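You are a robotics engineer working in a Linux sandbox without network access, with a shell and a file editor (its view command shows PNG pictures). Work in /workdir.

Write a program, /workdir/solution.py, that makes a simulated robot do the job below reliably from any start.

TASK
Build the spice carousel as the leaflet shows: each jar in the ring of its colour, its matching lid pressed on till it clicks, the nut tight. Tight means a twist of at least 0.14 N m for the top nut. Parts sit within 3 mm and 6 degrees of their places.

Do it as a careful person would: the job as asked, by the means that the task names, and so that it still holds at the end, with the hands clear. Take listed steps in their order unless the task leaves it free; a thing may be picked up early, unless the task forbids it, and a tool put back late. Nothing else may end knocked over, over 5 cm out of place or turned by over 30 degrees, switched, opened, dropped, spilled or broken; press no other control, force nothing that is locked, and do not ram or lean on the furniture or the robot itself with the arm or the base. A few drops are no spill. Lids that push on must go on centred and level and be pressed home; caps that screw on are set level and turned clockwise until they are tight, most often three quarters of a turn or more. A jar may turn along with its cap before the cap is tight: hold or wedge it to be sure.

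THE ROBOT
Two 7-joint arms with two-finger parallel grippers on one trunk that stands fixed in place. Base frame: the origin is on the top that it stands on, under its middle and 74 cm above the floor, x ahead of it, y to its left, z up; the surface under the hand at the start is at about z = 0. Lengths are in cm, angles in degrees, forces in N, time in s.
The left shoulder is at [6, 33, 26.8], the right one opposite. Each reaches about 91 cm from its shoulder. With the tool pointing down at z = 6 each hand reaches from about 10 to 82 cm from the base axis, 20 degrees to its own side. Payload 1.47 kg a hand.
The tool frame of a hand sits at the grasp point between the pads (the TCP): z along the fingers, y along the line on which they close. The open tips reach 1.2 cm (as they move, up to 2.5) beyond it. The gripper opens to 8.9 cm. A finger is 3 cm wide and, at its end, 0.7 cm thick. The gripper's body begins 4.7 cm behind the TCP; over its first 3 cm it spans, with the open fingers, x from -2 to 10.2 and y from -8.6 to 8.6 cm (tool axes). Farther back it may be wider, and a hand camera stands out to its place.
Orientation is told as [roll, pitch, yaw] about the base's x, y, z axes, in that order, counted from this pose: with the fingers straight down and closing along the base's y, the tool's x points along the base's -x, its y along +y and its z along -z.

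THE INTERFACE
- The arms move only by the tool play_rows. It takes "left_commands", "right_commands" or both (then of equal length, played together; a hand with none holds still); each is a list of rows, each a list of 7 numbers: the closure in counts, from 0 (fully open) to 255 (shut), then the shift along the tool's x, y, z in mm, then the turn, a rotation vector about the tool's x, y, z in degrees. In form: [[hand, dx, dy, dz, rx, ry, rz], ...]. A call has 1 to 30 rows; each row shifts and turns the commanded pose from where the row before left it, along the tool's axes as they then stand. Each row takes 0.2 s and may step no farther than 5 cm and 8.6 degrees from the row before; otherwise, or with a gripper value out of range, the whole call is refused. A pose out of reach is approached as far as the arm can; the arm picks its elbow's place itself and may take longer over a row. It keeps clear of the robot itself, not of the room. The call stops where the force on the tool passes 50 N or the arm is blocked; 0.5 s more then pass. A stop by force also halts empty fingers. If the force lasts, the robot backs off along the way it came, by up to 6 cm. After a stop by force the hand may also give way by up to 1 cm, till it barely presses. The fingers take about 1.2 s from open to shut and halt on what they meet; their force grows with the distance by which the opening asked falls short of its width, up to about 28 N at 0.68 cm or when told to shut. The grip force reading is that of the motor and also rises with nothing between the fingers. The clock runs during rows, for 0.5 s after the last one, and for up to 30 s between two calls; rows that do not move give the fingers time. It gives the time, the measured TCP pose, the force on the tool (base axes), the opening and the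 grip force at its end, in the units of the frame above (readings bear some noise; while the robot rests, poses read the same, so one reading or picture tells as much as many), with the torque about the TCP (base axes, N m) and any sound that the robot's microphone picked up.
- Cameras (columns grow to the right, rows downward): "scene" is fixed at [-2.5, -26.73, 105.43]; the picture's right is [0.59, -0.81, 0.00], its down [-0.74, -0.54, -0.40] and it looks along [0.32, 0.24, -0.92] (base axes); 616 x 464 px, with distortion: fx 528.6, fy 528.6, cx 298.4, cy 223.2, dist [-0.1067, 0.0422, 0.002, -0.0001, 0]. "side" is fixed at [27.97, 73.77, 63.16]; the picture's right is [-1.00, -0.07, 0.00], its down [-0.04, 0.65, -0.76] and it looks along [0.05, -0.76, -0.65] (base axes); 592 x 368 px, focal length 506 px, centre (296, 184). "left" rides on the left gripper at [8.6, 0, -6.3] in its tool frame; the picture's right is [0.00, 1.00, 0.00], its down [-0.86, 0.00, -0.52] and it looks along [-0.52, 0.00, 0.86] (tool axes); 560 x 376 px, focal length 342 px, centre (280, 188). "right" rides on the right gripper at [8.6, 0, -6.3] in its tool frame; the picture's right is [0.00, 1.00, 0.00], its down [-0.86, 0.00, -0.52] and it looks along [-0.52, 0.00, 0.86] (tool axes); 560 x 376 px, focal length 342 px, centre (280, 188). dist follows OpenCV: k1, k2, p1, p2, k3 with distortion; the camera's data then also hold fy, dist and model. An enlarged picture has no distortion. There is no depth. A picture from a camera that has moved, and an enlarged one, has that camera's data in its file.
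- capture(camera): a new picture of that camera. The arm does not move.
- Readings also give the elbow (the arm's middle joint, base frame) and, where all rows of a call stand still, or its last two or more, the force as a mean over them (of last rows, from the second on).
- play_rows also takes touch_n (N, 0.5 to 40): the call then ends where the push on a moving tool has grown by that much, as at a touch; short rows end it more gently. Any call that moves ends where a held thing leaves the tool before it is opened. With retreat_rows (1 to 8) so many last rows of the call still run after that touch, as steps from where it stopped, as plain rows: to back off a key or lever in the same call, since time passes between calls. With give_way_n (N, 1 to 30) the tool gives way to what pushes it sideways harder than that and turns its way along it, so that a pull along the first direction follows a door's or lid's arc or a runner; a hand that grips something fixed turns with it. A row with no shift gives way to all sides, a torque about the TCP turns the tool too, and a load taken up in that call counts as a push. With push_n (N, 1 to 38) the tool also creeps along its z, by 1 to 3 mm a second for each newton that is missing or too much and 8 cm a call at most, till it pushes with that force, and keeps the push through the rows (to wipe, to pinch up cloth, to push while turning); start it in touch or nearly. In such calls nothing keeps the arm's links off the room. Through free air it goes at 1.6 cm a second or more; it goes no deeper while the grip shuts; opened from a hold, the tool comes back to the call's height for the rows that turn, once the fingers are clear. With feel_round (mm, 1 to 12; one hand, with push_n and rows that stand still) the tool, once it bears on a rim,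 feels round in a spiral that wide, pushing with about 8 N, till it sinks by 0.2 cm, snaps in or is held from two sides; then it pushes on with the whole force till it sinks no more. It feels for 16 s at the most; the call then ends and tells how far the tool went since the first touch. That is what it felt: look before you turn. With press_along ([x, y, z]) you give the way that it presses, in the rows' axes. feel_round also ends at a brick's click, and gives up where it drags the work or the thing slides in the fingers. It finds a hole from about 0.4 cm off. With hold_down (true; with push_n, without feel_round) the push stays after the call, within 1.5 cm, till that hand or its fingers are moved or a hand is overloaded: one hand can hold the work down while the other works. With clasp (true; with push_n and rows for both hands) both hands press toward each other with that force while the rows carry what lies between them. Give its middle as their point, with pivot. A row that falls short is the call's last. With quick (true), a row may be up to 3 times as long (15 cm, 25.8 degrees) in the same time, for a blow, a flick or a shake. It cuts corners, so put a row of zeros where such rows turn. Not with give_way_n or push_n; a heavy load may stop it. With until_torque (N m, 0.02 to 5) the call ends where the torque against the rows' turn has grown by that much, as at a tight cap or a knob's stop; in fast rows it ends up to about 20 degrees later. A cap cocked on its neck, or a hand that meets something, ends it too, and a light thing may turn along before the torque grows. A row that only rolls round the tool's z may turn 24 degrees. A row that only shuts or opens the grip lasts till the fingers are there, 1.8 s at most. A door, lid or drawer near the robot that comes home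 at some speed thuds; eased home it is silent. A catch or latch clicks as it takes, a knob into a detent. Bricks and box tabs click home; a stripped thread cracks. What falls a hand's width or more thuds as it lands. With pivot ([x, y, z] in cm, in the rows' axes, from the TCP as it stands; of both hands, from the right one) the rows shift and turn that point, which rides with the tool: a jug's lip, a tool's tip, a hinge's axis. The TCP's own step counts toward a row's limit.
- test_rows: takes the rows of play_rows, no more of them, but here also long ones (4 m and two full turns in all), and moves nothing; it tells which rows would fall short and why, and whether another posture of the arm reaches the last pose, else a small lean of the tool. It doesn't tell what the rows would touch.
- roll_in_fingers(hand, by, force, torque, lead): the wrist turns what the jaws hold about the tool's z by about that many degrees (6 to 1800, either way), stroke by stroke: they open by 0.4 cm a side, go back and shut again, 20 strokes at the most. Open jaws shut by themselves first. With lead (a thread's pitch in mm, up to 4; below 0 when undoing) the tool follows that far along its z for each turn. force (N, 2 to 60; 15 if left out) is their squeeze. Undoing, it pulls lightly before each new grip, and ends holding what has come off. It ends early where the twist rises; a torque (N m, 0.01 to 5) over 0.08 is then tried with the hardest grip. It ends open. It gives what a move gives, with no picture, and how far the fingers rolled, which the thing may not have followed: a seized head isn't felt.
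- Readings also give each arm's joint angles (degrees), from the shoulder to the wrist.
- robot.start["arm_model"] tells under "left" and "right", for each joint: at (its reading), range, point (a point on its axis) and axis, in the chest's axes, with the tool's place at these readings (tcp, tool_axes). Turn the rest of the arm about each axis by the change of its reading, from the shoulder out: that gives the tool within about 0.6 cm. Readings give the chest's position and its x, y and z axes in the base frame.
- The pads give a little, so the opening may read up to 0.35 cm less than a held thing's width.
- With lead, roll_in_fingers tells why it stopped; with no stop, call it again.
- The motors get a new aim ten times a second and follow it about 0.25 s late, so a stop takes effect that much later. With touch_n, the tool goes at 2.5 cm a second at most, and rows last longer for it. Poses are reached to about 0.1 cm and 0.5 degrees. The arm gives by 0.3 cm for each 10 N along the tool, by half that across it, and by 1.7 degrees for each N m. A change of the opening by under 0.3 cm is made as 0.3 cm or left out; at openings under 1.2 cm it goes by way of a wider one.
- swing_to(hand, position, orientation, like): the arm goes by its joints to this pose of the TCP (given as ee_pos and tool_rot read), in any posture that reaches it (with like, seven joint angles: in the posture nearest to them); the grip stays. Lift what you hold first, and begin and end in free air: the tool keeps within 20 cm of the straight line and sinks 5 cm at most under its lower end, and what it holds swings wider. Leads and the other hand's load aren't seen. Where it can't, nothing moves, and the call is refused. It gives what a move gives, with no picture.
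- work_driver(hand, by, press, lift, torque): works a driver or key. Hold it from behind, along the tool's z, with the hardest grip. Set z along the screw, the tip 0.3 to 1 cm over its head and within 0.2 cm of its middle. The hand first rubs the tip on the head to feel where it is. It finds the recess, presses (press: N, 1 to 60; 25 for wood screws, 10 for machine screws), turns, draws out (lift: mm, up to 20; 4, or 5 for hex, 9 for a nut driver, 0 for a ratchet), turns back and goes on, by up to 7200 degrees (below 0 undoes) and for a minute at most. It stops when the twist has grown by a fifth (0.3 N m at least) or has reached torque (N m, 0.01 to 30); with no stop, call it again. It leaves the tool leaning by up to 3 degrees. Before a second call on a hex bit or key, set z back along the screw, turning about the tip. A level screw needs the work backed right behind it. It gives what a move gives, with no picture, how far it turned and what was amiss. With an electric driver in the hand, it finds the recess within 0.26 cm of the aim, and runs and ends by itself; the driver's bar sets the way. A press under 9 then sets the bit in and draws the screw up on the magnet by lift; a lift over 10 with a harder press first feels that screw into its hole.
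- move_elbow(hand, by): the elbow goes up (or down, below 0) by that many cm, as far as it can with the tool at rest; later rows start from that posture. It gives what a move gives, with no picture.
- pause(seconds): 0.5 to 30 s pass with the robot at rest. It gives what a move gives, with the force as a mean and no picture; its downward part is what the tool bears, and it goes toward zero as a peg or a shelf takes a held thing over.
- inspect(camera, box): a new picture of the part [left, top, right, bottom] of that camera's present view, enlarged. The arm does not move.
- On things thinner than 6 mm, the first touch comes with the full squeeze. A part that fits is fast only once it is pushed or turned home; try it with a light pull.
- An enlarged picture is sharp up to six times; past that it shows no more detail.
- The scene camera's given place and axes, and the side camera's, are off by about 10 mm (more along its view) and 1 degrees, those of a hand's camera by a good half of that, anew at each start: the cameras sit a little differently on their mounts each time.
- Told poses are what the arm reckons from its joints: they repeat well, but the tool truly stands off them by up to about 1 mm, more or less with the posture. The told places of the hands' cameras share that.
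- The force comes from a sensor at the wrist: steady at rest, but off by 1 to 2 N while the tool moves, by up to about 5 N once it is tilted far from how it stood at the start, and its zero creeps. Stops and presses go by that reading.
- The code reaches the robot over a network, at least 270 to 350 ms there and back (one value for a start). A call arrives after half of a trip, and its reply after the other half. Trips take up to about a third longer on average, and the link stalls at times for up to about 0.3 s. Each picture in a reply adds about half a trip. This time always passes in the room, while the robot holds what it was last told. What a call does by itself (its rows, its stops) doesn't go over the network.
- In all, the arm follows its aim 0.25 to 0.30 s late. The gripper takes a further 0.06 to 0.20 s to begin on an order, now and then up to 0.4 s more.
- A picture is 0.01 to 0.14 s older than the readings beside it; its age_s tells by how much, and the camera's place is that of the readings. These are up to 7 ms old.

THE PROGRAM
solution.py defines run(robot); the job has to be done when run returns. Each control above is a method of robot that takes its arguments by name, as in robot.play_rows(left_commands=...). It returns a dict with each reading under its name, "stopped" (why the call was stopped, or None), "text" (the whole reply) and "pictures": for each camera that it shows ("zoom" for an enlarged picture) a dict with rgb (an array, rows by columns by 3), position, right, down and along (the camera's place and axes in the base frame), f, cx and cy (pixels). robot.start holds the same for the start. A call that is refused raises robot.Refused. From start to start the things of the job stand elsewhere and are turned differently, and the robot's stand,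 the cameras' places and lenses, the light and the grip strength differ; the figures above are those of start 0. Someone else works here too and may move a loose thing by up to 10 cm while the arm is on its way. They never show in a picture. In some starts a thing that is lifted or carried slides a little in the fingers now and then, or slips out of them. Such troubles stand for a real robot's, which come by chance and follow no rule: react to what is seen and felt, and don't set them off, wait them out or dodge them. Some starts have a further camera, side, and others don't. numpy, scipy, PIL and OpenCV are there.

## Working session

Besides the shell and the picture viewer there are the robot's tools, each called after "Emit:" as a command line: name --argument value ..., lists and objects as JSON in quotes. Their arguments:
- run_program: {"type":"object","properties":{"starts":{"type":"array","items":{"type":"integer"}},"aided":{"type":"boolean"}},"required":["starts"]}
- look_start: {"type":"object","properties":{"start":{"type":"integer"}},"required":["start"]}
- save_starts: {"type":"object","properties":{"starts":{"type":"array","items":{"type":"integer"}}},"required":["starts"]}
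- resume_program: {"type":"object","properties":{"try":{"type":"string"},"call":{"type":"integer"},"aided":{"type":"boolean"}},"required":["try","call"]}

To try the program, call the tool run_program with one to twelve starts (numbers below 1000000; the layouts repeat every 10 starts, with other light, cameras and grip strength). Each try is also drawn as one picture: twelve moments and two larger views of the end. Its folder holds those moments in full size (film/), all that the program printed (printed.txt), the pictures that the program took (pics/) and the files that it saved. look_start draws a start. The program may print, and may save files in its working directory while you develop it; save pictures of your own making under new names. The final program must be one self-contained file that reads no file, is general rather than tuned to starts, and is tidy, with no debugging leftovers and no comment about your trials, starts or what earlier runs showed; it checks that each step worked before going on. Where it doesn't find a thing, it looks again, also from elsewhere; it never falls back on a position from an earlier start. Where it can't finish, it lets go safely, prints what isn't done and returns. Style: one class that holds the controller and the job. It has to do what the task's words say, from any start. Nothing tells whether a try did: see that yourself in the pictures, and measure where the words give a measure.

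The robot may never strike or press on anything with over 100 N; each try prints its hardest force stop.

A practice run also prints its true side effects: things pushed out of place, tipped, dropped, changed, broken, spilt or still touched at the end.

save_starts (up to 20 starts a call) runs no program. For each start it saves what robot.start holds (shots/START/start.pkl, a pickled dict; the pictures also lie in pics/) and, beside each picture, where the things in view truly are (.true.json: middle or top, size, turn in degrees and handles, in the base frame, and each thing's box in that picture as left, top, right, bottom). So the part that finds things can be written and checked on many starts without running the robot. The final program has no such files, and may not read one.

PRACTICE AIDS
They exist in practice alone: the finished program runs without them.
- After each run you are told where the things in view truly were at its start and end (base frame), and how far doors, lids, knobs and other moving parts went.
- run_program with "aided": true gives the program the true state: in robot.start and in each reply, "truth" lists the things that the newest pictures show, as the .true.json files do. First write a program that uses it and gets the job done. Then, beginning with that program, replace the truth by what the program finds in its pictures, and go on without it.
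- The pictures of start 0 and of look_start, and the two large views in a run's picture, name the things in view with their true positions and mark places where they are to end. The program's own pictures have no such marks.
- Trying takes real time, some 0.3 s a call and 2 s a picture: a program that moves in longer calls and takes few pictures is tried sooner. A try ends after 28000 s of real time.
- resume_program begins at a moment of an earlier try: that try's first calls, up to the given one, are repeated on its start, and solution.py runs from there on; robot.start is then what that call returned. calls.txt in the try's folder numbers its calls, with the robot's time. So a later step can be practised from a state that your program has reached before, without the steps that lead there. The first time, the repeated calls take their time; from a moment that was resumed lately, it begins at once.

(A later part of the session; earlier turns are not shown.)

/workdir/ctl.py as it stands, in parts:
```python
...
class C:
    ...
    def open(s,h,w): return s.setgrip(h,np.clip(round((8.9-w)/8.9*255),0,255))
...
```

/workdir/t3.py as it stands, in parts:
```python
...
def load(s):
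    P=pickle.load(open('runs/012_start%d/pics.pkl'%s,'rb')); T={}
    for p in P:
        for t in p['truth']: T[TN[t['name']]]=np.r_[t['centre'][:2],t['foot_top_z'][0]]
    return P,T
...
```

```bash
cd /workdir && cat src/p3_vision.py
```

```text
    # ------------------------------------------------------------------ pictures

    def look(self, hand):
        """Takes a picture with a hand's camera."""
        picture = self.robot.capture(camera=hand)['pictures'][hand]
        u, _, vt = np.linalg.svd(np.array([picture['right'], picture['down'], picture['along']]).T)
        rgb = cv2.GaussianBlur(picture['rgb'].astype(np.float32) / 255, (0, 0), .7)
        view = Record(hand=hand, pose=self.pose(hand), opening=self.state[hand + '_opening'],
                      lab=cv2.cvtColor(rgb, cv2.COLOR_RGB2Lab), centre=np.array([picture['cx'], picture['cy']]) - .5,
                      told=(np.array(picture['position'], float), u @ vt, picture['f']))
        self.remount(view)
        return view

    def remount(self, view):
        """Corrects a view's camera by the calibration, and marks what the fingers leave clear."""
        place, axes, f = view.told
        mount = self.mount[view.hand]
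        view.eye, view.axes, view.f = place + axes @ mount[:3], axes @ turn(mount[3:6]), f * (1 + mount[6])
        view.clear = np.zeros(view.lab.shape[:2], np.float32)
        view.clear[3:-3, 3:-3] = 1
        half, tip, slack = view.opening / 2, tip_depth(view.opening), .1 if mount.any() else .6
        for side in (-1, 1):
            section = (half - slack, tip + slack), (half + 1.1 + slack, tip + slack), (half - slack, tip - 4), (half + 2.5, tip - 4.5)
            corners = np.array([(x, side * y, z) for x in (-1.5 - slack, 1.5 + slack) for y, z in section])
            self.blank(view, view.pose[:3] + corners @ axes_of(view.pose).T)

    @staticmethod
    def blank(view, points):
        cv2.fillConvexPoly(view.clear, cv2.convexHull(project(view, points).round().astype(np.int32)), 0)

    def cylinders(self, but=()):
        """The solids of all things that stand somewhere."""
        return [(*t.pos[:2], radius, t.pos[2] + bottom, t.pos[2] + top) for t in self.things.values()
                if t.state in ('loose', 'fitted') and t.name not in but for radius, bottom, top in SHAPES[t.kind].solids]

    def visible(self, view, points, but=()):
        return (sample(view.clear, project(view, points)) > .9) & ~hidden(points, view.eye, self.cylinders(but))

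    @staticmethod
    def flatten(view, height, middle, reach):
        """The picture as a map of a level plane: its corner, colours, edge directions and valid part."""
        rows, columns = view.clear.shape
        seen = np.array([cast(view, np.array(c), height)[:2] for c in product((0, columns), (0, rows))])
        low = np.maximum(seen.min(0), np.subtract(middle[:2], reach))
        high = np.maximum(np.minimum(seen.max(0), np.add(middle[:2], reach)), low + 1)
        xs, ys = np.arange(low[0], high[0], GRID), np.arange(low[1], high[1], GRID)
        pixels = project(view, np.stack(np.broadcast_arrays(xs[None], ys[:, None], height), -1)).astype(np.float32)
        blur = GRID / 2 * view.f / np.linalg.norm(view.eye - [*middle[:2], height])
        lab = cv2.remap(cv2.GaussianBlur(view.lab, (0, 0), blur) if blur > .7 else view.lab, pixels, None, cv2.INTER_LINEAR)
        valid = cv2.erode(cv2.remap(view.clear, pixels, None, cv2.INTER_NEAREST), np.ones((3, 3)))
        dx, dy = (cv2.Sobel(lab, -1, a, 1 - a, scale=1 / 8) for a in (1, 0))
        xx, yy, xy = (cv2.transform(a * b, np.ones((1, 3))) for a, b in ((dx, dx), (dy, dy), (dx, dy)))
        return Record(low=low, lab=lab, valid=valid, edges=((xx - yy) + 2j * xy) / (xx + yy + 1) * valid)

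    @staticmethod
    def around(image, radius, order=0, width=.08):
        """At each place of a map, the mean over a circle round it, weighted by a harmonic of the bearing."""
        t = np.arange(-int(radius / GRID) - 4, int(radius / GRID) + 5) * GRID
        z = t[None] + 1j * t[:, None]
        kernel = np.exp(-.5 * ((abs(z) - radius) / width) ** 2)
        kernel = kernel / kernel.sum() * np.exp(-1j * order * np.angle(z))
        pairs = [(image.real, kernel.real)] + ([(-image.imag, kernel.imag)] if np.iscomplexobj(image) else [])
        return sum(cv2.filter2D(a.astype(np.float32), -1, b, borderType=cv2.BORDER_CONSTANT) for a, b in pairs)

    def detect(self, view, kind, middle=(27., -5.), reach=(29., 60.), floor=FLOOR):
        """Places where the view shows the top of a thing of this kind, the likeliest first."""
        radius, top = SHAPES[kind].face
        plan = self.flatten(view, floor + top, middle, np.add(reach, radius + RING_PITCH * (kind == 'turntable')))
        score = self.around(plan.edges, radius, 2, .15 if kind in ('turntable', 'foot', 'nut') else .08)
        score /= np.maximum(self.around(plan.valid, radius), .75)
        if kind == 'turntable':
            rings = np.maximum(score - .3, 0)
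            pattern = self.around(rings + 0j, RING_PITCH, 8, .15) + 1j * self.around(-1j * rings, RING_PITCH, 8, .15)
            score = np.tanh(abs(pattern) * 12)
        elif kind in ('washer', 'sleeve'):
            score = np.sqrt(score.clip(0) * self.around(plan.edges, .58, 2).clip(0))
        peaks = (score == maximum_filter(score, 21)) & (score > .35) & (plan.valid > 0)
        bearings, found = np.arange(0, 360, 10), []
        spokes = unit(bearings)[:, :2] / GRID
        for i, j in np.argwhere(peaks[1:-1, 1:-1]) + 1:
            cell = np.array([k + (a - c) / (2 * (a - 2 * b + c) - 1e-9)
                             for k, (a, b, c) in ((j, score[i, j - 1:j + 2]), (i, score[i - 1:i + 2, j]))])
            face = np.median(sample(plan.lab, cell + .76 * radius * spokes), axis=0)
            core = sample(plan.lab, cell + .3 * spokes)[:, 0].mean()
            busy = sample(abs(plan.edges), cell + np.array([.25, .4, .55])[:, None, None] * radius * spokes).mean()
            grey, pierced = ramp(np.hypot(*face[1:]) / (face[0] + 10), .45, .3), ramp(face[0] - core, 3, 12)
            likeness = {'foot': grey * ramp(face[0], 65, 50), 'nut': grey * ramp(face[0], 50, 35), 'turntable': 1.,
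                        'washer': grey * pierced, 'sleeve': (1 - grey) * pierced, 'lid': ramp(busy, .65, .3),
                        'jar': grey * ramp(face[0], 30, 45) * (.6 + .4 * ramp(busy, .15, .35))}[kind]
            holes = -sample(plan.lab, cell + HOLE_PITCH * spokes)[:, 0] @ np.exp(6j * np.radians(bearings))
            pos = np.r_[plan.low + GRID * cell, floor]
            if score[i, j] * likeness > .35 and (abs(pos[:2] - middle[:2]) < reach).all():
                found.append(Record(kind=kind, view=view, pos=pos, pixel=project(view, pos + top * UP),
                                    score=score[i, j] * likeness,
                                    yaw=-np.angle(pattern[i, j], deg=True) / 8 if kind == 'turntable' else np.angle(holes, deg=True) / 6))
        return sorted(found, key=lambda f: -f.score)

    # ------------------------------------------------------------------ fitting shapes to pictures

    def pieces(self, thing, holes):
        """The round shapes that a thing is made of or carries, with their places on it."""
        pieces = [(thing.kind, np.zeros(3))]
        if thing.kind == 'jar' and holes:
            pieces += [('hole', place) for place in np.vstack([np.zeros(3), HOLE_PITCH * unit(np.arange(0, 360, 60))])]
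        if thing.kind == 'turntable':
            pieces += [('ring', RING_PITCH * unit(45 * k)) for k in range(8)]
            pieces += [(t.kind, self.seat(t)) for t in self.things.values() if t.colour and t.state == 'fitted']
        return pieces

    def outline(self, thing, view, holes):
        """Points on the edges of a thing that the view should show, their directions and outward normals."""
        eye, parts, solids = (view.eye - thing.pos) @ thing.rot, [], []
        for kind, place in self.pieces(thing, holes):
            for radius, height, side in SHAPES[kind].rims:
                out = unit(np.linspace(0, 360, int(np.clip(16 * radius, 8, 80)), endpoint=False))
                points = place + radius * out + height * UP
                facing = ((eye - points) * out).sum(1) / np.linalg.norm(eye - points, axis=1)
                parts.append(np.hstack([points, np.cross(UP, out), out])[side * facing >= .05 * abs(side)])
            for radius, bottom, top in SHAPES[kind].solids:
                solids.append((*place[:2], radius, place[2] + bottom, place[2] + top))
                if top - bottom > 1.2 and apart(eye, place) > 1.5 * radius:
                    spread = np.degrees(np.arccos(radius / apart(eye, place)))
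                    for out in unit(bearing(place, eye) + np.array([-spread, spread])):
                        heights = np.arange(bottom + .3, top - .2, .35)
                        parts.append([np.r_[place + radius * out + h * UP, UP, out] for h in heights])
        parts = np.vstack(parts)
        parts = parts[~hidden(parts[:, :3], eye, solids)]
        parts = parts[self.visible(view, thing.pos + parts[:, :3] @ thing.rot.T, but=(thing.name,))]
        return parts[:, :3], parts[:, 3:6], parts[:, 6:]

    def trace(self, thing, view, window):
        """Finds a thing's edges within a window (cm) of where they are expected."""
        points, along, out = self.outline(thing, view, holes=window < .2)
        world = thing.pos + (points + thing.swell * out) @ thing.rot.T
        pixels = project(view, world)
        tangent = project(view, world + .01 * along @ thing.rot.T) - pixels
        tangent /= np.linalg.norm(tangent, axis=1, keepdims=True) + 1e-9
        normal = tangent[:, ::-1] * [1, -1]
        scale = view.f / np.linalg.norm(view.eye - (world.mean(0) if len(world) else thing.pos))
        width = max(2., round(window * scale))
        steps = np.arange(-width - 1, width + 1.1, .5)
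        lines = pixels[:, None] + steps[:, None] * normal[:, None]
        profile = sum(sample(view.lab, lines + k * tangent[:, None]) for k in (-1, 0, 1)) / 3
        slope, steps = np.linalg.norm(profile[:, 2:] - profile[:, :-2], axis=2), steps[2:-2]
        peak = (slope[:, 1:-1] >= slope[:, 2:]) & (slope[:, 1:-1] >= slope[:, :-2])
        best = np.argmax(peak * np.sqrt(slope[:, 1:-1]) * np.exp(-(steps / width) ** 2), axis=1)
        a, b, c = (slope[np.arange(len(best)), best + k] for k in range(3))
        offset = steps[best] + (.25 * (a - c) / np.minimum(a - 2 * b + c, -1e-6)).clip(-.5, .5)
        weight = ramp(b, .7, 3.) * (b >= np.maximum(a, c))
        return Record(thing=thing, view=view, points=points, out=out, normal=normal, weight=weight, soft=width / 3,
                      pixels=pixels + offset[:, None] * normal,
                      match=(ramp(b, .7, 1.5) * (weight > 0) * (abs(offset) < max(.8, .06 * scale))).sum() / max(len(b), 15))

    def adjust(self, things, marks, slack, calibrate):
        """One robust Gauss-Newton step of the things' poses, and maybe the camera mounts, toward the marks.

        slack says how far each thing may stray from its prior: shift, turn and a swelling of its radii.
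        """
        first = {id(t): 14 + 7 * k for k, t in enumerate(things)}
        strayed = np.concatenate([self.mount[hand] * calibrate for hand in SIDE] + [t.strayed for t in things])
        mount_slack = np.array([1., 1., 1.5, 1., 1., 1., .002]) if calibrate else np.full(7, 1e-6)
        prior = np.concatenate([mount_slack] * 2 + [slack(t) for t in things]) ** -2.
        blocks = []
        for m in marks:
            thing, view = m.thing, m.view
            arm = (m.points + thing.swell * m.out) @ thing.rot.T
            q = (thing.pos + arm - view.eye) @ view.axes
            lateral = (m.normal * q[:, :2]).sum(1) / q[:, 2]
            by_q = view.f / q[:, 2:] * np.c_[m.normal, -lateral]
            by_world = by_q @ view.axes.T
            jacobian = np.c_[-by_q, np.radians(np.cross(by_q, q)), view.f * lateral, by_world @ thing.frame,
                             np.radians(np.cross(arm, by_world)) @ thing.frame, (by_world * (m.out @ thing.rot.T)).sum(1)]
            columns = np.r_[np.arange(7) + 7 * (view.hand == 'right'), np.arange(7) + first[id(thing)]]
            miss = (m.normal * (project(view, thing.pos + arm) - m.pixels)).sum(1)
            blocks.append((jacobian, columns, miss, m.weight * 2 / np.sqrt(1 + m.weight.sum() / 20), m.soft))
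        step = np.zeros(len(prior))
        for _ in range(5):
            hessian, gradient = np.diag(prior), prior * strayed
            for jacobian, columns, miss, weight, soft in blocks:
                weighted = jacobian.T * weight / (1 + ((miss + jacobian @ step[columns]) / soft) ** 2)
                hessian[np.ix_(columns, columns)] += weighted @ jacobian
                gradient[columns] += weighted @ miss
            step = -np.linalg.solve(hessian, gradient)
        for thing in things:
            change = step[first[id(thing)]:][:7]
            thing.strayed = thing.strayed + change
            thing.pos, thing.rot = thing.pos + thing.frame @ change[:3], turn(thing.frame @ change[3:6]) @ thing.rot
            thing.swell += change[6]
        if calibrate:
            self.mount = {hand: self.mount[hand] + step[7 * k:7 * k + 7] for k, hand in enumerate(SIDE)}
            for view in {id(m.view): m.view for m in marks}.values():
                self.remount(view)

    @staticmethod
    def slack(thing):
        if thing.state == 'held':
            return np.array([.3, .05, .3, .7, 3., 2., .02])
        if thing.state == 'fitted':
            return np.array([.2, .2, .06, .8, .8, 10., .02])
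        return np.array([1., 1., .02 if thing.kind == 'foot' else .25, .01, .01, 10., .03])

    def fit(self, things, windows=(.4, .3, .19, .12, .1), calibrate=False):
        """Fits things to the views that show them; returns the share of edges matched in the last one."""
        for thing in things:
            thing.strayed, thing.swell = np.zeros(7), 0.
        for window in windows:
            marks = [self.trace(thing, view, window) for thing in things for view in thing.views]
            self.adjust(things, marks, self.slack, calibrate)
        return self.trace(things[-1], things[-1].views[-1], .15).match

    # ------------------------------------------------------------------ telling things and colours apart

    @staticmethod
    def new_thing(found):
        return Record(name=None, kind=found.kind, colour=None, state='loose', pos=found.pos.copy(), rot=turn(found.yaw * UP),
                      views=[found.view], frame=np.eye(3), strayed=np.zeros(7), swell=0.)

    def tint(self, thing, points, views):
        """The median colour of points on a thing; views that show a jar's side count for more."""
        points, colours = thing.pos + points @ thing.rot.T, []
        for view in views:
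            keep = self.visible(view, points, but=(thing.name,))
            if thing.kind == 'jar':
                sight = (view.eye - points) / np.linalg.norm(view.eye - points, axis=1, keepdims=True)
                facing = ((points - thing.pos)[:, :2] * sight[:, :2]).sum(1) / 2
                keep = np.repeat(np.arange(len(points)), (keep * (10 * facing).clip(0) ** 2).astype(int))
            colours.append(sample(view.lab, project(view, points[keep])))
        colours = np.vstack(colours)
        return np.median(colours, axis=0) if len(colours) else None

    def colour_gaps(self, thing, views):
        circle = unit(np.arange(0, 360, 10))
        tint = self.tint(thing, 2.07 * circle + 6.35 * UP if thing.kind == 'jar' else 1.4 * circle + 1.6 * UP, views)
        return np.array([1.5 if tint is None else colour_gap(tint, colour) for colour in COLOURS])

    def gather(self, found, reach):
        """Groups the finds of several views into things, those seen best first."""
        groups = []
        for f in sorted(found, key=lambda f: -f.score):
            top = SHAPES[f.kind].face[1]
            f.pos = cast(f.view, f.pixel, top + (0. if f.kind == 'foot' else FLOOR)) - top * UP
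            near = [g for g in groups if g.kind == f.kind and apart(g.pos, f.pos) < reach]
            if not near:
                groups.append(self.new_thing(f))
                groups[-1].finds = [f]
            elif all(v is not f.view for v in near[0].views):
                near[0].views.append(f.view)
                near[0].finds.append(f)
                near[0].pos = np.mean([other.pos for other in near[0].finds], axis=0)
        for group in groups:
            group.score = sum(f.score ** 2 for f in group.finds)
        return sorted(groups, key=lambda g: -g.score)

    def explained(self, thing):
        """Whether a find is the robot's stand, or lies where another thing is known to be."""
        taken = STANDS + [c for c in self.cylinders(but=(thing.name,)) if c[3] < thing.pos[2] + SHAPES[thing.kind].solids[-1][2]]
        return any(apart(thing.pos, c) < c[2] + SHAPES[thing.kind].solids[0][0] - 1. for c in taken)

    def take_stock(self, found):
        """Names the things still missing among the finds of several views."""
        groups = [g for g in self.gather(found, .9) if len(g.views) > 1]
        for kind in ('turntable', 'foot', 'jar', 'lid', 'washer', 'sleeve', 'nut'):
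            names = [f'{colour} {kind}' for colour in COLOURS] if kind in ('jar', 'lid') else [kind]
            wanted = [k for k, name in enumerate(names) if name not in self.things]
            choice = []
            for group in groups:
                if wanted and group.kind == kind and not self.explained(group) and all(apart(group.pos, g.pos) > 3.5 for g in choice):
                    choice.append(group)
            if not choice:
                continue
            gaps = np.array([self.colour_gaps(g, g.views)[wanted] if len(names) > 1 else [0.] for g in choice])
            cost = gaps.clip(0, 2) - np.array([np.log(g.score) for g in choice])[:, None]
            for i, j in zip(*linear_sum_assignment(cost)):
                if gaps[i, j] < 1.:
                    thing = choice[i]
                    thing.name, thing.colour = names[wanted[j]], list(COLOURS)[wanted[j]] if len(names) > 1 else None
                    self.things[thing.name] = thing

    def calibrate(self, found):
        """Finds how the hand cameras truly sit, by making the views of the same things agree."""
        for reach, soft in ((2.5, 6.), (2.5, 3.), (1.2, 1.5), (.8, 1.)):
            groups = [g for g in self.gather([f for f in found if f.score > .6], reach) if len(g.views) > 2]
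            marks = [Record(thing=g, view=f.view, points=np.tile(SHAPES[g.kind].face[1] * UP, (2, 1)), out=np.zeros((2, 3)),
                            normal=np.eye(2), pixels=f.pixel, weight=np.full(2, .3), soft=soft) for g in groups for f in g.finds]
            self.adjust(groups, marks, self.slack, True)
        self.take_stock(found)
        if self.things:
            self.fit(list(self.things.values()), (.4, .3, .3, .19, .12, .1), calibrate=True)

    def read_rings(self):
        """Tells which ring of the turntable has which colour."""
        table, circle = self.things['turntable'], 2.43 * unit(np.arange(0, 360, 10)) + 1.8 * UP
        tints = [self.tint(table, RING_PITCH * unit(45 * k) + circle, table.views) for k in range(8)]
        gaps = np.array([[1.5 if tint is None else colour_gap(tint, colour) for tint in tints] for colour in COLOURS])
        self.rings = dict(zip(COLOURS, 45 * linear_sum_assignment(gaps.clip(0, 3))[1]))
```

```bash
cd /workdir && cat src/collect.py && cat t3.py && cat t4.py && cat t5.py && cat mont.py
```

```text
import numpy as np, cv2, pickle, time
from scipy.spatial.transform import Rotation
SIDE={'left':1,'right':-1}
SHOULDER={'left':np.array([6.,33.]),'right':np.array([6.,-33.])}
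LENS=np.array([8.6,0,-6.3]); GAZE=np.array([-.516,0,.857])
def wrap(a): return (a+180)%360-180
def axes(pose): return Rotation.from_euler('xyz',pose[...,3:],degrees=True).as_matrix()@np.diag([-1.,1,-1])
def bearing(hand,p):
    d=p[...,:2]-SHOULDER[hand]; return np.degrees(np.arctan2(d[...,1],d[...,0]))
class J:
    def __init__(s,robot):
        s.robot=robot; s.state=robot.start; s.closure={'left':0,'right':0}; s.P=[]
    def pose(s,hand):
        pose=np.r_[s.state[hand+'_ee_pos'],s.state[hand+'_tool_rot']]
        g=bearing(hand,pose)+SIDE[hand]*(s.state[hand+'_joint angles'][6]+160)
        pose[5]=g+wrap(pose[5]-g); return pose
    def path(s,hand,poses,step,turn):
        out=[s.pose(hand)]
        for goal in poses:
            a=out[-1]; t=np.linspace(0,1,101); line=a+t[:,None]*(goal-a); b=bearing(hand,line)
            line[:,5]+=b-(b[0]+t*(b[-1]-b[0]))
            d=np.diff(line,axis=0); cost=np.r_[0,np.cumsum(np.maximum(np.linalg.norm(d[:,:3],axis=1)/step,np.linalg.norm(d[:,3:],axis=1)/turn)+1e-9)]
            at=np.linspace(0,cost[-1],int(np.ceil(cost[-1]))+1)[1:]
            out+=list(np.array([np.interp(at,cost,c) for c in line.T]).T)
        return np.array(out)
    def rows(s,hand,path):
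        R=axes(path)
        return [[s.closure[hand]]+(10*(q-p)[:3]@A).tolist()+Rotation.from_matrix(A.T@B).as_rotvec(degrees=True).tolist() for p,q,A,B in zip(path,path[1:],R,R[1:])]
    def move(s,hand,*poses,step=4.5,turn=8.):
        rows=s.rows(hand,s.path(hand,[np.array(p,float) for p in poses],step,turn))
        for i in range(0,len(rows),30):
            s.state=s.robot.play_rows(**{hand+'_commands':rows[i:i+30]})
            bad=s.state['stopped'] or 'out of reach' in s.state['text']
            if bad: print('BAD',[l for l in s.state['text'].split('\n') if 'reach' in l or 'stopped' in l]); break
        print(s.state['time_s'],hand,s.pose(hand).round(1).tolist(),(s.pose(hand)-poses[-1]).round(2).tolist(),[round(j) for j in s.state[hand+'_joint angles']])
    def viewpoint(s,target,dist,yaw,tilt):
        pose=np.array([0,0,0,0,tilt,yaw],float); pose[:3]=np.r_[target,0][:3]-axes(pose)@(LENS+dist*GAZE); return pose
    def look(s,hand,name):
        r=s.robot.capture(camera=hand)
        s.P.append(dict(r['pictures'][hand],hand=hand,name=name,pose=s.pose(hand),opening=s.state[hand+'_opening'],truth=r.get('truth')))
def run(robot):
    j=J(robot); t0=time.time()
    L=[((30,28),44,15,20),((28,8),46,70,20),((20,14),42,150,15),((30,20),42,230,20),((37,14),32,160,0)]
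    R=[((36,-15),44,-5,20),((28,-32),46,-90,20),((22,-38),40,-180,10),((32,-30),40,-260,15),((38,-38),30,-170,0),((37,-12),34,-90,5)]
    j.move('left',j.viewpoint(*L[0])); j.look('left','L0')
    for k,v in enumerate(R): j.move('right',j.viewpoint(*v)); j.look('right','R%d'%k)
    j.move('right',(30,-50,32,0,0,-120))
    for k,v in enumerate(L[1:]): j.move('left',j.viewpoint(*v)); j.look('left','L%d'%(k+1))
    pickle.dump(j.P,open('pics.pkl','wb')); print('real',time.time()-t0)
import sys,pickle,time
src=open('src/p1_head.py').read()+'class Job:\n'+open('src/p3_vision.py').read()
exec(src)
np.set_printoptions(suppress=True,linewidth=170,precision=2)
TN={'carousel foot':'foot','thrust washer':'washer','spice turntable':'turntable','bamboo sleeve':'sleeve','top nut':'nut'}
for a,b in zip('cayenne mace turmeric thyme poppy sumac nigella sesame'.split(),COLOURS): TN[a+' jar']=b+' jar'; TN[b+' jar lid']=b+' lid'
class Fake:
    def capture(s,camera): return {'pictures':{camera:s.p}}
def mk(P):
    j=Job(); j.robot=Fake(); j.things={}; j.mount={h:np.zeros(7) for h in SIDE}; V=[]
    for p in P:
        j.robot.p=p; j.pose=lambda h:p['pose']; j.state={p['hand']+'_opening':p['opening']}; V.append(j.look(p['hand']))
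    return j,V
def load(s):
    P=pickle.load(open('runs/012_start%d/pics.pkl'%s,'rb')); T={}
    for p in P:
        for t in p['truth']: T[TN[t['name']]]=np.r_[t['centre'][:2],t['foot_top_z'][0]]
    return P,T
if __name__=='__main__':
  ALL={}
  for s in (2,13,6,17,5,14):
    P,T=load(s); j,V=mk(P); t0=time.time()
    found=[f for v in V for k in ('turntable','foot','jar','lid','washer','sleeve','nut') for f in j.detect(v,k)]
    t1=time.time(); j.calibrate(found); j.read_rings()
    print(s,len(found),len(j.things),'t %.1f %.1f'%(t1-t0,time.time()-t1),j.mount['left']*[1,1,1,1,1,1,100],j.mount['right']*[1,1,1,1,1,1,100],[int(a) for a in j.rings.values()])
    print('   ',' '.join('%s%s%d'%(n,(t.pos-T[n]).round(2).tolist() if n in T else t.pos.round(1).tolist(),len(t.views)) for n,t in j.things.items()).replace(', ',','))
    j.pose=None;j.robot=None
    pickle.dump((j.things,j.mount,j.rings,T),open('/tmp/j%d.pkl'%s,'wb'))
from t3 import *
from mont import mont
def hsl(t): return '(%d,%.2f,%d)'%(np.degrees(np.arctan2(t[2],t[1]))%360,np.hypot(t[1],t[2])/(t[0]+10),t[0]) if t is not None else '-'
def overlay(j,v,things):
    im=(cv2.cvtColor(v.lab,cv2.COLOR_Lab2RGB)*255).clip(0,255).astype(np.uint8); im=cv2.resize(im,None,fx=2,fy=2,interpolation=cv2.INTER_CUBIC)
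    for t in things:
        p=j.outline(t,v,True)[0]
        for u in project(v,t.pos+p@t.rot.T): cv2.circle(im,tuple(np.round((u+.5)*2-.5).astype(int)),1,(0,255,255),-1)
    return im
if __name__=='__main__':
  ims=[]
  for s in (2,13,6,17,5,14):
    j=Job(); j.things,j.mount,j.rings,T=pickle.load(open('/tmp/j%d.pkl'%s,'rb'))
    t=j.things['turntable']; c=unit(np.arange(0,360,10))
    print(s,'yaw',bearing([0,0],t.rot[:,0]).round(1),'ring',*[hsl(j.tint(t,RING_PITCH*unit(45*k+180)+2.43*c+1.8*UP,t.views)) for k in range(8)])
    print('  jar ',*[hsl(j.tint(t,2.07*c+6.35*UP,t.views)) for n in COLOURS for t in [j.things.get(n+' jar')] if t])
    print('  lid ',*[hsl(j.tint(t,1.4*c+1.6*UP,t.views)) for n in COLOURS for t in [j.things.get(n+' lid')] if t])
    if s in(5,2):
        for n in('turntable','red jar'): ims.append(overlay(j,j.things[n].views[0],j.things.values()))
  mont(ims,2,'view/a.png',None,.85)
# per-rim residuals (radial and vertical), pooled over fits
from t4 import *
import collections
acc=collections.defaultdict(list)
for s in (2,13,6,17,5,14):
    j=Job(); j.things,j.mount,j.rings,T=pickle.load(open('/tmp/j%d.pkl'%s,'rb'))
    for n,t in j.things.items():
        acc[t.kind,'swell'].append(t.swell); acc[t.kind,'z'].append(t.pos[2]-(T[n][2] if n in T else 0.4*(t.pos[2]>.25)))
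        t.swell=0; t.pos[2]=T[n][2] if n in T else 0.4*(t.pos[2]>.25)
        for v in t.views:
            m=j.trace(t,v,.19); acc[t.kind,'match'].append(m.match)
            W=t.pos+m.points@t.rot.T; u=project(v,W); r=(m.normal*(m.pixels-u)).sum(1)
            dr=(m.normal*(project(v,W+.01*m.out@t.rot.T)-u)).sum(1)*100; dz=(m.normal*(project(v,W+.01*UP)-u)).sum(1)*100
            sil=np.abs(dz)<1e-3
            rad=np.round(np.linalg.norm(m.points[:,:2],axis=1),2) if t.kind!='turntable' else np.round([(np.linalg.norm(p[:2]) if abs(p[0]*o[1]-p[1]*o[0])<1e-6 and (np.linalg.norm(p[:2])>11 or np.linalg.norm(p[:2])<2) else min(np.linalg.norm(p[:2]-RING_PITCH*unit(45*k)[:2]) for k in range(8))) for p,o in zip(m.points,m.out)],2)
            for i in range(len(r)):
                key=(t.kind,'sil %.2f'%rad[i]) if sil[i] else (t.kind,'%.2f %.2f'%(rad[i] if not(t.kind=='jar' and rad[i]<1.2) else .21,m.points[i,2]))
                acc[key].append((r[i],dr[i],dz[i],m.weight[i]))
for k,a in sorted(acc.items()):
    a=np.array(a)
    if a.ndim==1: print(k,np.percentile(a,[5,50,95]).round(3)); continue
    w=a[:,3].copy(); x=np.zeros(2)
    for _ in range(10):
        ww=w/(1+((a[:,0]-a[:,1:3]@x)/.5)**2); x=np.linalg.solve((a[:,1:3].T*ww)@a[:,1:3]+np.eye(2)*30,(a[:,1:3].T*ww)@a[:,0])
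    print(k,len(a),'dr,dz',x.round(3),'w %.2f mad %.2f -> %.2f'%(w.mean(),np.median(abs(a[:,0])),np.median(abs(a[:,0]-a[:,1:3]@x))))
import sys,pickle,cv2,numpy as np
def mont(ims,cols,out,names=None,scale=1):
    ims=[cv2.resize(i,None,fx=scale,fy=scale,interpolation=cv2.INTER_AREA if scale<1 else cv2.INTER_CUBIC) for i in ims]
    H=max(i.shape[0] for i in ims);W=max(i.shape[1] for i in ims)
    o=np.zeros((H*((len(ims)+cols-1)//cols),W*cols,3),np.uint8)
    for k,i in enumerate(ims):
        y,x=(k//cols)*H,(k%cols)*W
        o[y:y+i.shape[0],x:x+i.shape[1]]=i
        if names: cv2.putText(o,str(names[k]),(x+4,y+16),0,.55,(0,255,0),1)
    cv2.imwrite(out,o[...,::-1])
if __name__=='__main__':
    P=pickle.load(open(sys.argv[1],'rb')); n=sys.argv[4:] or list(P)
    mont([P[k]['rgb'] for k in n],int(sys.argv[3]),sys.argv[2],n)
```

View /workdir/start0/pics/000_scene.png

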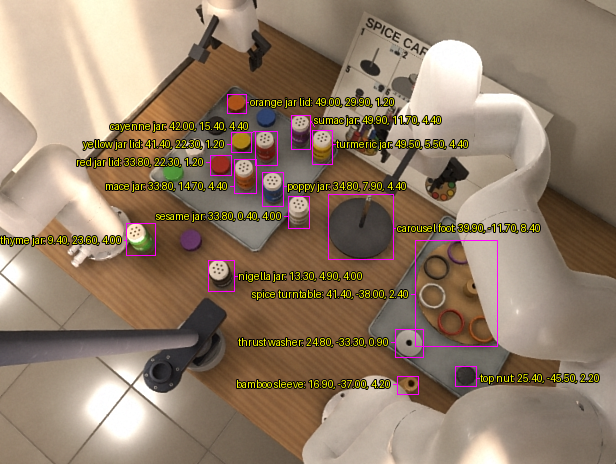

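```bash
cd /workdir && cat ctl.py | head -150; ls shots/0 shots/0/pics; python3 -c "
import json,glob
f=glob.glob('shots/0/**/*scene*.true.json',recursive=True)[0]
d=json.load(open(f)); print(type(d)); print(json.dumps(d)[:2500])"
```

```text
import numpy as np, cv2, pickle, time
from scipy.spatial.transform import Rotation as Rot
R0=np.diag([-1.,1.,-1.])
def rot(rpy): return Rot.from_euler('xyz',rpy,degrees=True).as_matrix()@R0
PICS={}
class C:
    def __init__(s,robot):
        s.r=robot; s.last=robot.start; s.grip={'left':0,'right':0}; s.yaw={'left':0,'right':0}
        for h in s.grip:
            s.grip[h]=int(np.clip((8.88-s.last[h+'_opening'])/8.88*255+(30 if s.last[h+'_gripper_force']>10 else 0),0,255))
            y=s.last[h+'_tool_rot'][2]
            s.yaw[h]=(y+90)%360-90 if h=='left' else (y+270)%360-270
        s.cmd={h:s.meas(h) for h in s.grip}
    def pose(s,h): return s.cmd[h]
    def meas(s,h):
        r=list(s.last[h+'_tool_rot']); r[2]=s.yaw[h]+(r[2]-s.yaw[h]+180)%360-180
        return np.array(s.last[h+'_ee_pos'],float),np.array(r,float)
    def rows(s,h,pts,step=4.,ang=7.):
        p0,r0=s.pose(h); out=[]
        for p,r in pts:
            p=np.array(p,float); r=np.array(r,float)
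            n=max(1,int(np.ceil(max(np.linalg.norm(p-p0)/step,np.linalg.norm(r-r0)/ang))))
            for i in range(n):
                Ra=rot(r0+(r-r0)*i/n); Rb=rot(r0+(r-r0)*(i+1)/n)
                out.append([s.grip[h]]+[float(x) for x in Ra.T@(p-p0)/n*10]+[float(x) for x in Rot.from_matrix(Ra.T@Rb).as_rotvec(degrees=True)])
            p0,r0=p,r
        return out
    def go(s,h,p,rpy=None,step=4.,ang=7.,wait=0,**kw):
        if rpy is None: rpy=s.pose(h)[1]
        rows=s.rows(h,[(p,rpy)],step,ang)+[[s.grip[h],0,0,0,0,0,0]]*wait; y0=s.pose(h)[1][2]
        for i in range(0,len(rows),30):
            s.last=s.r.play_rows(**{h+'_commands':rows[i:i+30]},**kw)
            s.yaw[h]=y0+(rpy[2]-y0)*min(1,(i+30)/len(rows))
            s.cmd[h]=(np.array(p,float),np.array(rpy,float))
            s.say(h,'go')
            if s.last['stopped'] or kw: 
                s.cmd[h]=s.meas(h)
            if s.last['stopped']: break
        if np.linalg.norm(s.meas(h)[0]-s.cmd[h][0])>.5: raise Exception('not there')
        return s.last
    def say(s,h,tag):
        r=s.last
        extra=[l for l in r['text'].split('\n') if not l.startswith(('left_','right_','chest','time_s')) and 'joints allow' not in l]
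        print(tag,r['time_s'],h,r[h+'_ee_pos'],r[h+'_tool_rot'],'err',(s.meas(h)[0]-s.cmd[h][0]).round(2).tolist(),'F',r[h+'_ft_force'],'T',r[h+'_ft_torque'],'op',r[h+'_opening'],r[h+'_gripper_force'],'J',[round(j) for j in r[h+'_joint angles']],extra)
    def test(s,h,pts):
        return s.r.test_rows(**{h+'_commands':s.rows(h,pts,30,40)})
    def setgrip(s,h,g):
        s.grip[h]=int(g)
        s.last=s.r.play_rows(**{h+'_commands':[[int(g),0,0,0,0,0,0]]}); s.say(h,'grip'); return s.last
    def open(s,h,w): return s.setgrip(h,np.clip(round((8.9-w)/8.9*255),0,255))
    def shot(c,name,cam,box=None):
        r=c.r.capture(camera=cam) if box is None else c.r.inspect(camera=cam,box=box)
        p=r['pictures'][cam if box is None else 'zoom']
        PICS[name]=dict(p,cam=cam,truth=r.get('truth'),state={k:v for k,v in c.last.items() if k not in('pictures','text')})
        return r
    def zoom(c,name,cam,X,half):
        if cam in ('left','right'):
            R=rot(c.last[cam+'_tool_rot']); P=np.array(c.last[cam+'_ee_pos']); H,W=376,560
            p=dict(position=P+R@[8.6,0,-6.3],right=R@[0,1,0],down=R@[-.857,0,-.516],along=R@[-.516,0,.857],f=341.7,cx=280,cy=188)
        else:
            if cam not in c.r.start.get('pictures',{}): p=c.r.capture(camera=cam)['pictures'][cam]
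            else: p=c.r.start['pictures'][cam]
            H,W=p['rgb'].shape[:2]
        u,v,z=proj(p,X); hh=min(half*p['f']/z,H/2); hw=hh*W/H
        u=np.clip(u,hw,W-hw); v=np.clip(v,hh,H-hh)
        return c.shot(name,cam,[int(u-hw),int(v-hh),int(u+hw),int(v+hh)])
    def truth(c,*names):
        r=c.r.capture(camera='scene'); T=r['truth']; T=T['things'] if isinstance(T,dict) else T
        T={t['name']:t for t in T}
        for n in names: print('   TRUE',n,{k:v for k,v in T.get(n,{}).items() if k not in('name','box')})
        return T
def proj(p,X):
    d=np.array(X)-p['position']; z=d@p['along']
    return p['cx']+p['f']*(d@p['right'])/z,p['cy']+p['f']*(d@p['down'])/z,z
def dump(): pickle.dump(PICS,open('pics.pkl','wb'))

def tipz(w): return -9.09+np.sqrt(5.5**2-(w/2-0.9)**2)+6.1
def cad(yaw): return -np.array([np.cos(np.radians(yaw)),np.sin(np.radians(yaw)),0])
shots/0:
pics
start.pkl

shots/0/pics:
000_left.json
000_left.png
000_left.true.json
000_right.json
000_right.png
000_right.true.json
000_scene.json
000_scene.png
000_scene.true.json
000_side.json
000_side.png
000_side.true.json
<class 'dict'>
{"time_s": 0.0, "things": [{"name": "carousel foot", "centre": [39.9, -11.7, 8.4], "size": [14.0, 14.0, 16.7], "yaw": -7.0, "tilt": 0, "foot_top_z": [0.0, 16.7], "box": [328, 194, 393, 259]}, {"name": "thrust washer", "centre": [24.8, -33.3, 0.9], "size": [5.4, 5.4, 1.0], "yaw": 152.0, "tilt": 0, "foot_top_z": [0.4, 1.4], "box": [395, 329, 423, 357]}, {"name": "spice turntable", "centre": [41.4, -38.0, 2.4], "size": [22.4, 22.4, 4.0], "yaw": -90.0, "tilt": 0, "foot_top_z": [0.4, 4.4], "box": [415, 240, 497, 346]}, {"name": "bamboo sleeve", "centre": [16.9, -37.0, 4.2], "size": [2.6, 2.6, 8.4], "yaw": 164.0, "tilt": 0, "foot_top_z": [0.0, 8.5], "box": [397, 376, 418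, 394]}, {"name": "cayenne jar", "centre": [42.0, 15.4, 4.4], "size": [4.3, 4.3, 8.0], "yaw": 90.0, "tilt": 0, "foot_top_z": [0.4, 8.5], "box": [255, 131, 277, 165]}, {"name": "mace jar", "centre": [33.8, 14.7, 4.4], "size": [4.3, 4.3, 8.0], "yaw": -90.0, "tilt": 0, "foot_top_z": [0.4, 8.5], "box": [234, 159, 256, 193]}, {"name": "turmeric jar", "centre": [49.5, 5.5, 4.4], "size": [4.3, 4.3, 8.0], "yaw": -97.0, "tilt": 0, "foot_top_z": [0.4, 8.5], "box": [312, 130, 332, 164]}, {"name": "thyme jar", "centre": [9.4, 23.6, 4.0], "size": [4.3, 4.3, 8.0], "yaw": -93.0, "tilt": 0, "foot_top_z": [0.0, 8.1], "box": [126, 223, 155, 255]}, {"name": "poppy jar", "centre": [34.8, 7.9, 4.4], "size": [4.3, 4.3, 8.0], "yaw": 1.0, "tilt": 0, "foot_top_z": [0.4, 8.5], "box": [262, 172, 283, 206]}, {"name": "sumac jar", "centre": [49.9, 11.7, 4.4], "size": [4.3, 4.3, 8.0], "yaw": 83.0, "tilt": 0, "foot_top_z": [0.4, 8.5], "box": [291, 115, 310, 149]}, {"name": "nigella jar", "centre": [13.3, 4.9, 4.0], "size": [4.3, 4.3, 8.0], "yaw": -7.0, "tilt": 0, "foot_top_z": [0.0, 8.1], "box": [208, 260, 234, 291]}, {"name": "sesame jar", "centre": [33.8, 0.4, 4.0], "size": [4.3, 4.3, 8.0], "yaw": 113.0, "tilt": 0, "foot_top_z": [0.0, 8.1], "box": [288, 196, 309, 228]}, {"name": "top nut", "centre": [25.4, -45.5, 2.2], "size": [3.6, 3.6, 3.5], "yaw": -90.0, "tilt": 0, "foot_top_z": [0.4, 3.9], "box": [455, 366, 476, 386]}, {"name": "red jar lid", "centre": [33.8, 22.3, 1.2], "size": [4.5, 4.5, 1.6], "yaw": -90.0, "tilt": 0, "foot_top_z": [0.4, 2.0], "box": [210, 155, 231, 175]}, {"name": "orange jar lid", "centre": [49.0, 29.9, 1.2], "size": [4.5, 4.5, 1.6], "yaw": -90.0, "tilt": 0, "foot_top_z": [0.4, 2.0], "box": [227, 94, 246, 113]}, {"name": "yellow jar lid", "centre": [41.4, 22.3, 1.2], "size":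 [4.5, 4.5, 1.6], "yaw": -
```

```bash
cd /workdir && ls runs/009_start0 runs/012_start2 runs/012_start2/pics | head -50; grep -h -o "\['.*\]$" runs/0{05,06,07,08,09,10,11}_start0/printed.txt | sed 's/[0-9.-]\+/N/g' | sort | uniq -c | sort -rn | cut -c1-600 | head -30
```

```text
runs/009_start0:
calls.txt
film
film.png
pics
pics.pkl
printed.txt
solution.py

runs/012_start2:
calls.txt
film
film.png
pics
pics.pkl
printed.txt
solution.py

runs/012_start2/pics:
000_left.json
000_left.png
000_right.json
000_right.png
000_scene.json
000_scene.png
000_side.json
000_side.png
002_left.json
002_left.png
004_right.json
004_right.png
007_right.json
007_right.png
009_right.json
009_right.png
012_right.json
012_right.png
014_right.json
014_right.png
017_right.json
017_right.png
021_left.json
021_left.png
023_left.json
023_left.png
026_left.json
026_left.png
028_left.json
028_left.png
     17 ['stops so far: N, the hardest at N N']
      4 ['fingers rolled: N'] ['chest position', 'chest axes', 'fingers rolled', 'strokes', 'truth', 'pictures']
      2 ['fingers rolled: N', 'strokes: N']
      2 ['fingers rolled: N', 'strokes: N', 'stopped: the twist at the wrist rose to the torque asked for']
      1 ['stops so far: N, the hardest at N N', 'stopped in row N (left hand): the held thing left the tool; the commanded pose is now the measured one']
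      1 ['stops so far: N, the hardest at N N', 'stopped in row N (left hand): the force on the tool passed its limit at N N (the readings are from after the stop); the commanded pose is now the measured one']
      1 ['left hand out of reach, approached as far as the arm can: row N (row N: the arm is stretched; short by N cm and N degrees)']
      1 ['heard: snap']
```

```bash
cd /workdir && cut -c1-330 runs/007_start0/printed.txt | tail -32; echo; cut -c1-330 runs/011_start0/printed.txt | tail -14
```

```text
go 159.7 right [25.41, -45.65, 22.18] [0.2, 0.0, -149.8] err [0.05, -0.15, 0.18] F [0.3, 0.3, 0.2] T [-0.05, 0.03, -0.02] op 5.21 0.0 J [0, -57, -26, 157, -22, 78, -40] []
go 161.5 right [25.38, -45.7, 9.21] [-0.1, -0.2, -149.7] err [0.02, -0.2, 0.21] F [0.0, 0.1, 0.0] T [-0.01, -0.01, -0.01] op 5.21 0.1 J [-4, -43, -37, 172, -33, 50, -40] []
go 163.6 right [25.4, -45.67, 4.54] [0.1, -0.2, -149.7] err [0.04, -0.17, 0.24] F [0.1, -0.5, -0.1] T [0.07, 0.0, -0.02] op 5.21 0.0 J [-3, -30, -42, 175, -37, 34, -39] []
grip 165.2 right [25.4, -45.66, 4.55] [0.1, -0.2, -149.7] err [0.04, -0.16, 0.25] F [0.1, -0.4, 0.2] T [0.05, 0.02, -0.02] op 3.56 27.8 J [-3, -30, -42, 175, -37, 34, -39] []
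go 167.2 right [25.44, -45.59, 24.22] [0.0, -0.2, -149.7] err [0.08, -0.09, 0.22] F [0.4, 0.5, -0.2] T [-0.08, 0.03, -0.01] op 3.56 27.6 J [0, -57, -24, 154, -20, 81, -41] []
   TRUE top nut {'centre': [25.6, -45.6, 21.8], 'size': [3.6, 3.6, 3.5], 'yaw': -91.0, 'tilt': 0, 'foot_top_z': [20.1, 23.6]}
go 171.1 right [39.74, -11.81, 24.11] [-0.1, -0.1, -99.7] err [-0.04, 0.01, 0.11] F [-0.1, -0.5, -0.2] T [0.08, -0.04, -0.01] op 3.56 27.6 J [35, -14, -3, 129, -1, 65, -48] []
go 172.6 right [39.72, -11.93, 21.2] [-0.2, -0.2, -99.8] err [-0.06, -0.11, 0.1] F [0.2, 0.0, 0.1] T [0.01, 0.01, -0.01] op 3.56 27.7 J [35, -12, -3, 133, -1, 60, -48] []
   TRUE top nut {'centre': [39.7, -11.8, 18.8], 'size': [3.6, 3.6, 3.5], 'yaw': -41.0, 'tilt': 1, 'foot_top_z': [17.1, 20.6]}
go 176.1 right [39.8, -11.85, 20.25] [-0.1, -0.2, -99.8] err [0.02, -0.03, 1.35] F [-0.1, -0.2, -0.2] T [0.02, -0.12, 0.0] op 3.56 27.7 J [35, -12, -3, 134, -1, 58, -48] ["stopped in row 8 (right hand): the force on the tool changed by as much as was asked; the commanded pose now lies on the row's line, as far along as the tool 
   TRUE top nut {'centre': [39.8, -11.7, 17.9], 'size': [3.6, 3.6, 3.5], 'yaw': -41.0, 'tilt': 0, 'foot_top_z': [16.1, 19.6]}
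   TRUE carousel foot {'centre': [39.8, -11.7, 8.4], 'size': [14.0, 14.0, 16.7], 'yaw': -7.0, 'tilt': 0, 'foot_top_z': [0.0, 16.7]}
roll 221.0 right [39.85, -11.78, 19.97] [0.5, -0.4, 80.5] err [0.05, 0.07, -0.28] F [-0.2, 0.0, -0.3] T [0.0, -0.04, -0.02] op 5.24 0.1 J [9, -12, 22, 134, 6, 58, 127] ['fingers rolled: 720.0', 'strokes: 5']
['fingers rolled: 720.0'] ['chest position', 'chest axes', 'fingers rolled', 'strokes', 'truth', 'pictures']
   TRUE top nut {'centre': [39.8, -11.7, 17.6], 'size': [3.6, 3.6, 3.5], 'yaw': -41.0, 'tilt': 0, 'foot_top_z': [15.9, 19.4]}
   TRUE carousel foot {'centre': [39.8, -11.7, 8.4], 'size': [14.0, 14.0, 16.7], 'yaw': -7.0, 'tilt': 0, 'foot_top_z': [0.0, 16.7]}
   TRUE spice turntable {'centre': [39.9, -11.7, 4.8], 'size': [22.4, 22.4, 4.0], 'yaw': -30.0, 'tilt': 0, 'foot_top_z': [2.8, 6.8]}
roll 274.8 right [39.8, -11.76, 19.78] [-0.3, -0.5, 80.2] err [0.0, 0.09, -0.47] F [-0.1, 0.0, 0.1] T [0.0, -0.03, -0.02] op 5.24 0.0 J [6, -13, 25, 135, 7, 57, 126] ['fingers rolled: 720.0', 'strokes: 5']
['fingers rolled: 720.0'] ['chest position', 'chest axes', 'fingers rolled', 'strokes', 'truth', 'pictures']
   TRUE top nut {'centre': [39.8, -11.7, 17.4], 'size': [3.6, 3.6, 3.5], 'yaw': -41.0, 'tilt': 0, 'foot_top_z': [15.6, 19.1]}
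   TRUE carousel foot {'centre': [39.8, -11.7, 8.4], 'size': [14.0, 14.0, 16.7], 'yaw': -7.0, 'tilt': 0, 'foot_top_z': [0.0, 16.7]}
   TRUE spice turntable {'centre': [39.9, -11.7, 4.8], 'size': [22.4, 22.4, 4.0], 'yaw': -30.0, 'tilt': 0, 'foot_top_z': [2.8, 6.8]}
roll 335.7 right [39.81, -11.79, 19.58] [-1.0, 0.7, 144.8] err [0.01, 0.06, -0.67] F [0.2, -0.2, 0.3] T [0.02, 0.03, -0.01] op 5.29 0.1 J [11, -13, 20, 136, 5, 56, 63] ['fingers rolled: 671.0', 'strokes: 6', 'stopped: the twist at the wrist rose to the torque asked for']
['fingers rolled: 671.0'] ['chest position', 'chest axes', 'fingers rolled', 'strokes', 'truth', 'pictures']
   TRUE top nut {'centre': [39.8, -11.7, 17.1], 'size': [3.6, 3.6, 3.5], 'yaw': -37.0, 'tilt': 0, 'foot_top_z': [15.4, 18.9]}
   TRUE carousel foot {'centre': [39.8, -11.7, 8.4], 'size': [14.0, 14.0, 16.7], 'yaw': -7.0, 'tilt': 0, 'foot_top_z': [0.0, 16.7]}
   TRUE spice turntable {'centre': [39.9, -11.7, 4.8], 'size': [22.4, 22.4, 4.0], 'yaw': -30.0, 'tilt': 0, 'foot_top_z': [2.8, 6.8]}
roll 349.7 right [39.83, -11.81, 19.59] [-0.8, 0.9, 140.4] err [0.03, 0.04, -0.66] F [0.0, -0.2, 0.4] T [0.03, -0.01, -0.01] op 5.35 0.1 J [10, -13, 21, 136, 5, 56, 68] ['fingers rolled: 1.0', 'strokes: 2', 'stopped: the twist at the wrist rose to the torque asked for']
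['fingers rolled: 1.0'] ['chest position', 'chest axes', 'fingers rolled', 'strokes', 'truth', 'pictures']
   TRUE top nut {'centre': [39.8, -11.7, 17.1], 'size': [3.6, 3.6, 3.5], 'yaw': -38.0, 'tilt': 0, 'foot_top_z': [15.4, 18.9]}
   TRUE carousel foot {'centre': [39.8, -11.7, 8.4], 'size': [14.0, 14.0, 16.7], 'yaw': -7.0, 'tilt': 0, 'foot_top_z': [0.0, 16.7]}
   TRUE spice turntable {'centre': [39.9, -11.7, 4.8], 'size': [22.4, 22.4, 4.0], 'yaw': -30.0, 'tilt': 0, 'foot_top_z': [2.8, 6.8]}

    [('red jar lid', [35.7, -19.2, 11.2], 2), ('cayenne jar', [35.8, -19.1, 7.4], 2), ('top nut', [39.8, -11.7, 17.1], 0)]
press 28 432.7 left [35.88, -19.18, 12.94] [-0.8, 1.0, 59.8] err [0.39, -0.43, -0.27] F [-0.5, 2.5, 27.5] T [0.16, 0.25, 0.06] op 4.48 28.0 J [75, 31, -18, 93, 12, 57, -67] []
    [('red jar lid', [35.8, -19.3, 11.2], 2), ('cayenne jar', [35.8, -19.2, 7.4], 2), ('top nut', [39.8, -11.7, 17.1], 0)]
press 32 435.1 left [35.97, -19.29, 12.84] [-1.2, 1.1, 59.8] err [0.48, -0.54, -0.37] F [-0.4, 2.3, 30.9] T [0.15, 0.16, 0.05] op 4.48 27.6 J [75, 31, -18, 93, 12, 56, -67] []
    [('red jar lid', [35.9, -19.4, 11.2], 2), ('cayenne jar', [35.9, -19.2, 7.4], 2), ('top nut', [39.8, -11.8, 17.1], 0)]
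press 36 437.5 left [36.02, -19.37, 12.34] [-1.3, 1.2, 59.8] err [0.53, -0.62, -0.87] F [0.0, 2.1, 32.7] T [0.12, 0.19, 0.02] op 4.45 27.3 J [75, 32, -18, 94, 12, 55, -68] []
    [('red jar lid', [35.9, -19.5, 11.2], 2), ('cayenne jar', [36.0, -19.3, 7.4], 2), ('top nut', [39.8, -11.8, 17.1], 0)]
back 439.6 left [36.01, -19.4, 11.72] [-1.3, 1.2, 59.9] err [0.52, -0.65, -1.49] F [0.3, 1.2, 30.1] T [0.1, 0.2, 0.04] op 4.45 26.9 J [74, 32, -17, 94, 12, 54, -67] []
back 440.7 left [36.0, -19.39, 11.72] [-1.4, 1.2, 59.9] err [0.51, -0.64, -1.49] F [0.5, 0.5, 29.3] T [0.1, 0.19, 0.02] op 4.45 27.1 J [74, 32, -17, 94, 12, 54, -67] []
back 441.8 left [35.98, -19.38, 11.72] [-1.4, 1.1, 59.9] err [0.49, -0.63, -1.49] F [1.1, -0.1, 26.7] T [0.06, 0.15, -0.01] op 4.45 27.0 J [74, 32, -17, 94, 11, 54, -67] []
    [('red jar lid', [35.9, -19.4, 11.2], 2), ('cayenne jar', [36.0, -19.3, 7.4], 2), ('top nut', [39.8, -11.7, 17.1], 0)]
grip 444.2 left [35.97, -19.37, 11.68] [-1.3, 1.1, 59.8] err [0.48, -0.62, -1.53] F [0.3, -0.3, -0.2] T [0.05, 0.05, 0.0] op 5.32 0.0 J [74, 32, -17, 94, 11, 54, -67] []
up 445.8 left [35.51, -18.61, 17.44] [0.1, 0.2, 59.9] err [0.02, 0.14, 4.23] F [0.5, 0.1, -0.2] T [-0.02, 0.08, 0.0] op 5.32 0.1 J [74, 27, -17, 90, 9, 64, -65] []
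    [('red jar lid', [36.1, -19.2, 11.4], 0), ('cayenne jar', [36.1, -19.2, 7.6], 0), ('top nut', [39.8, -11.7, 17.1], 0)]
```

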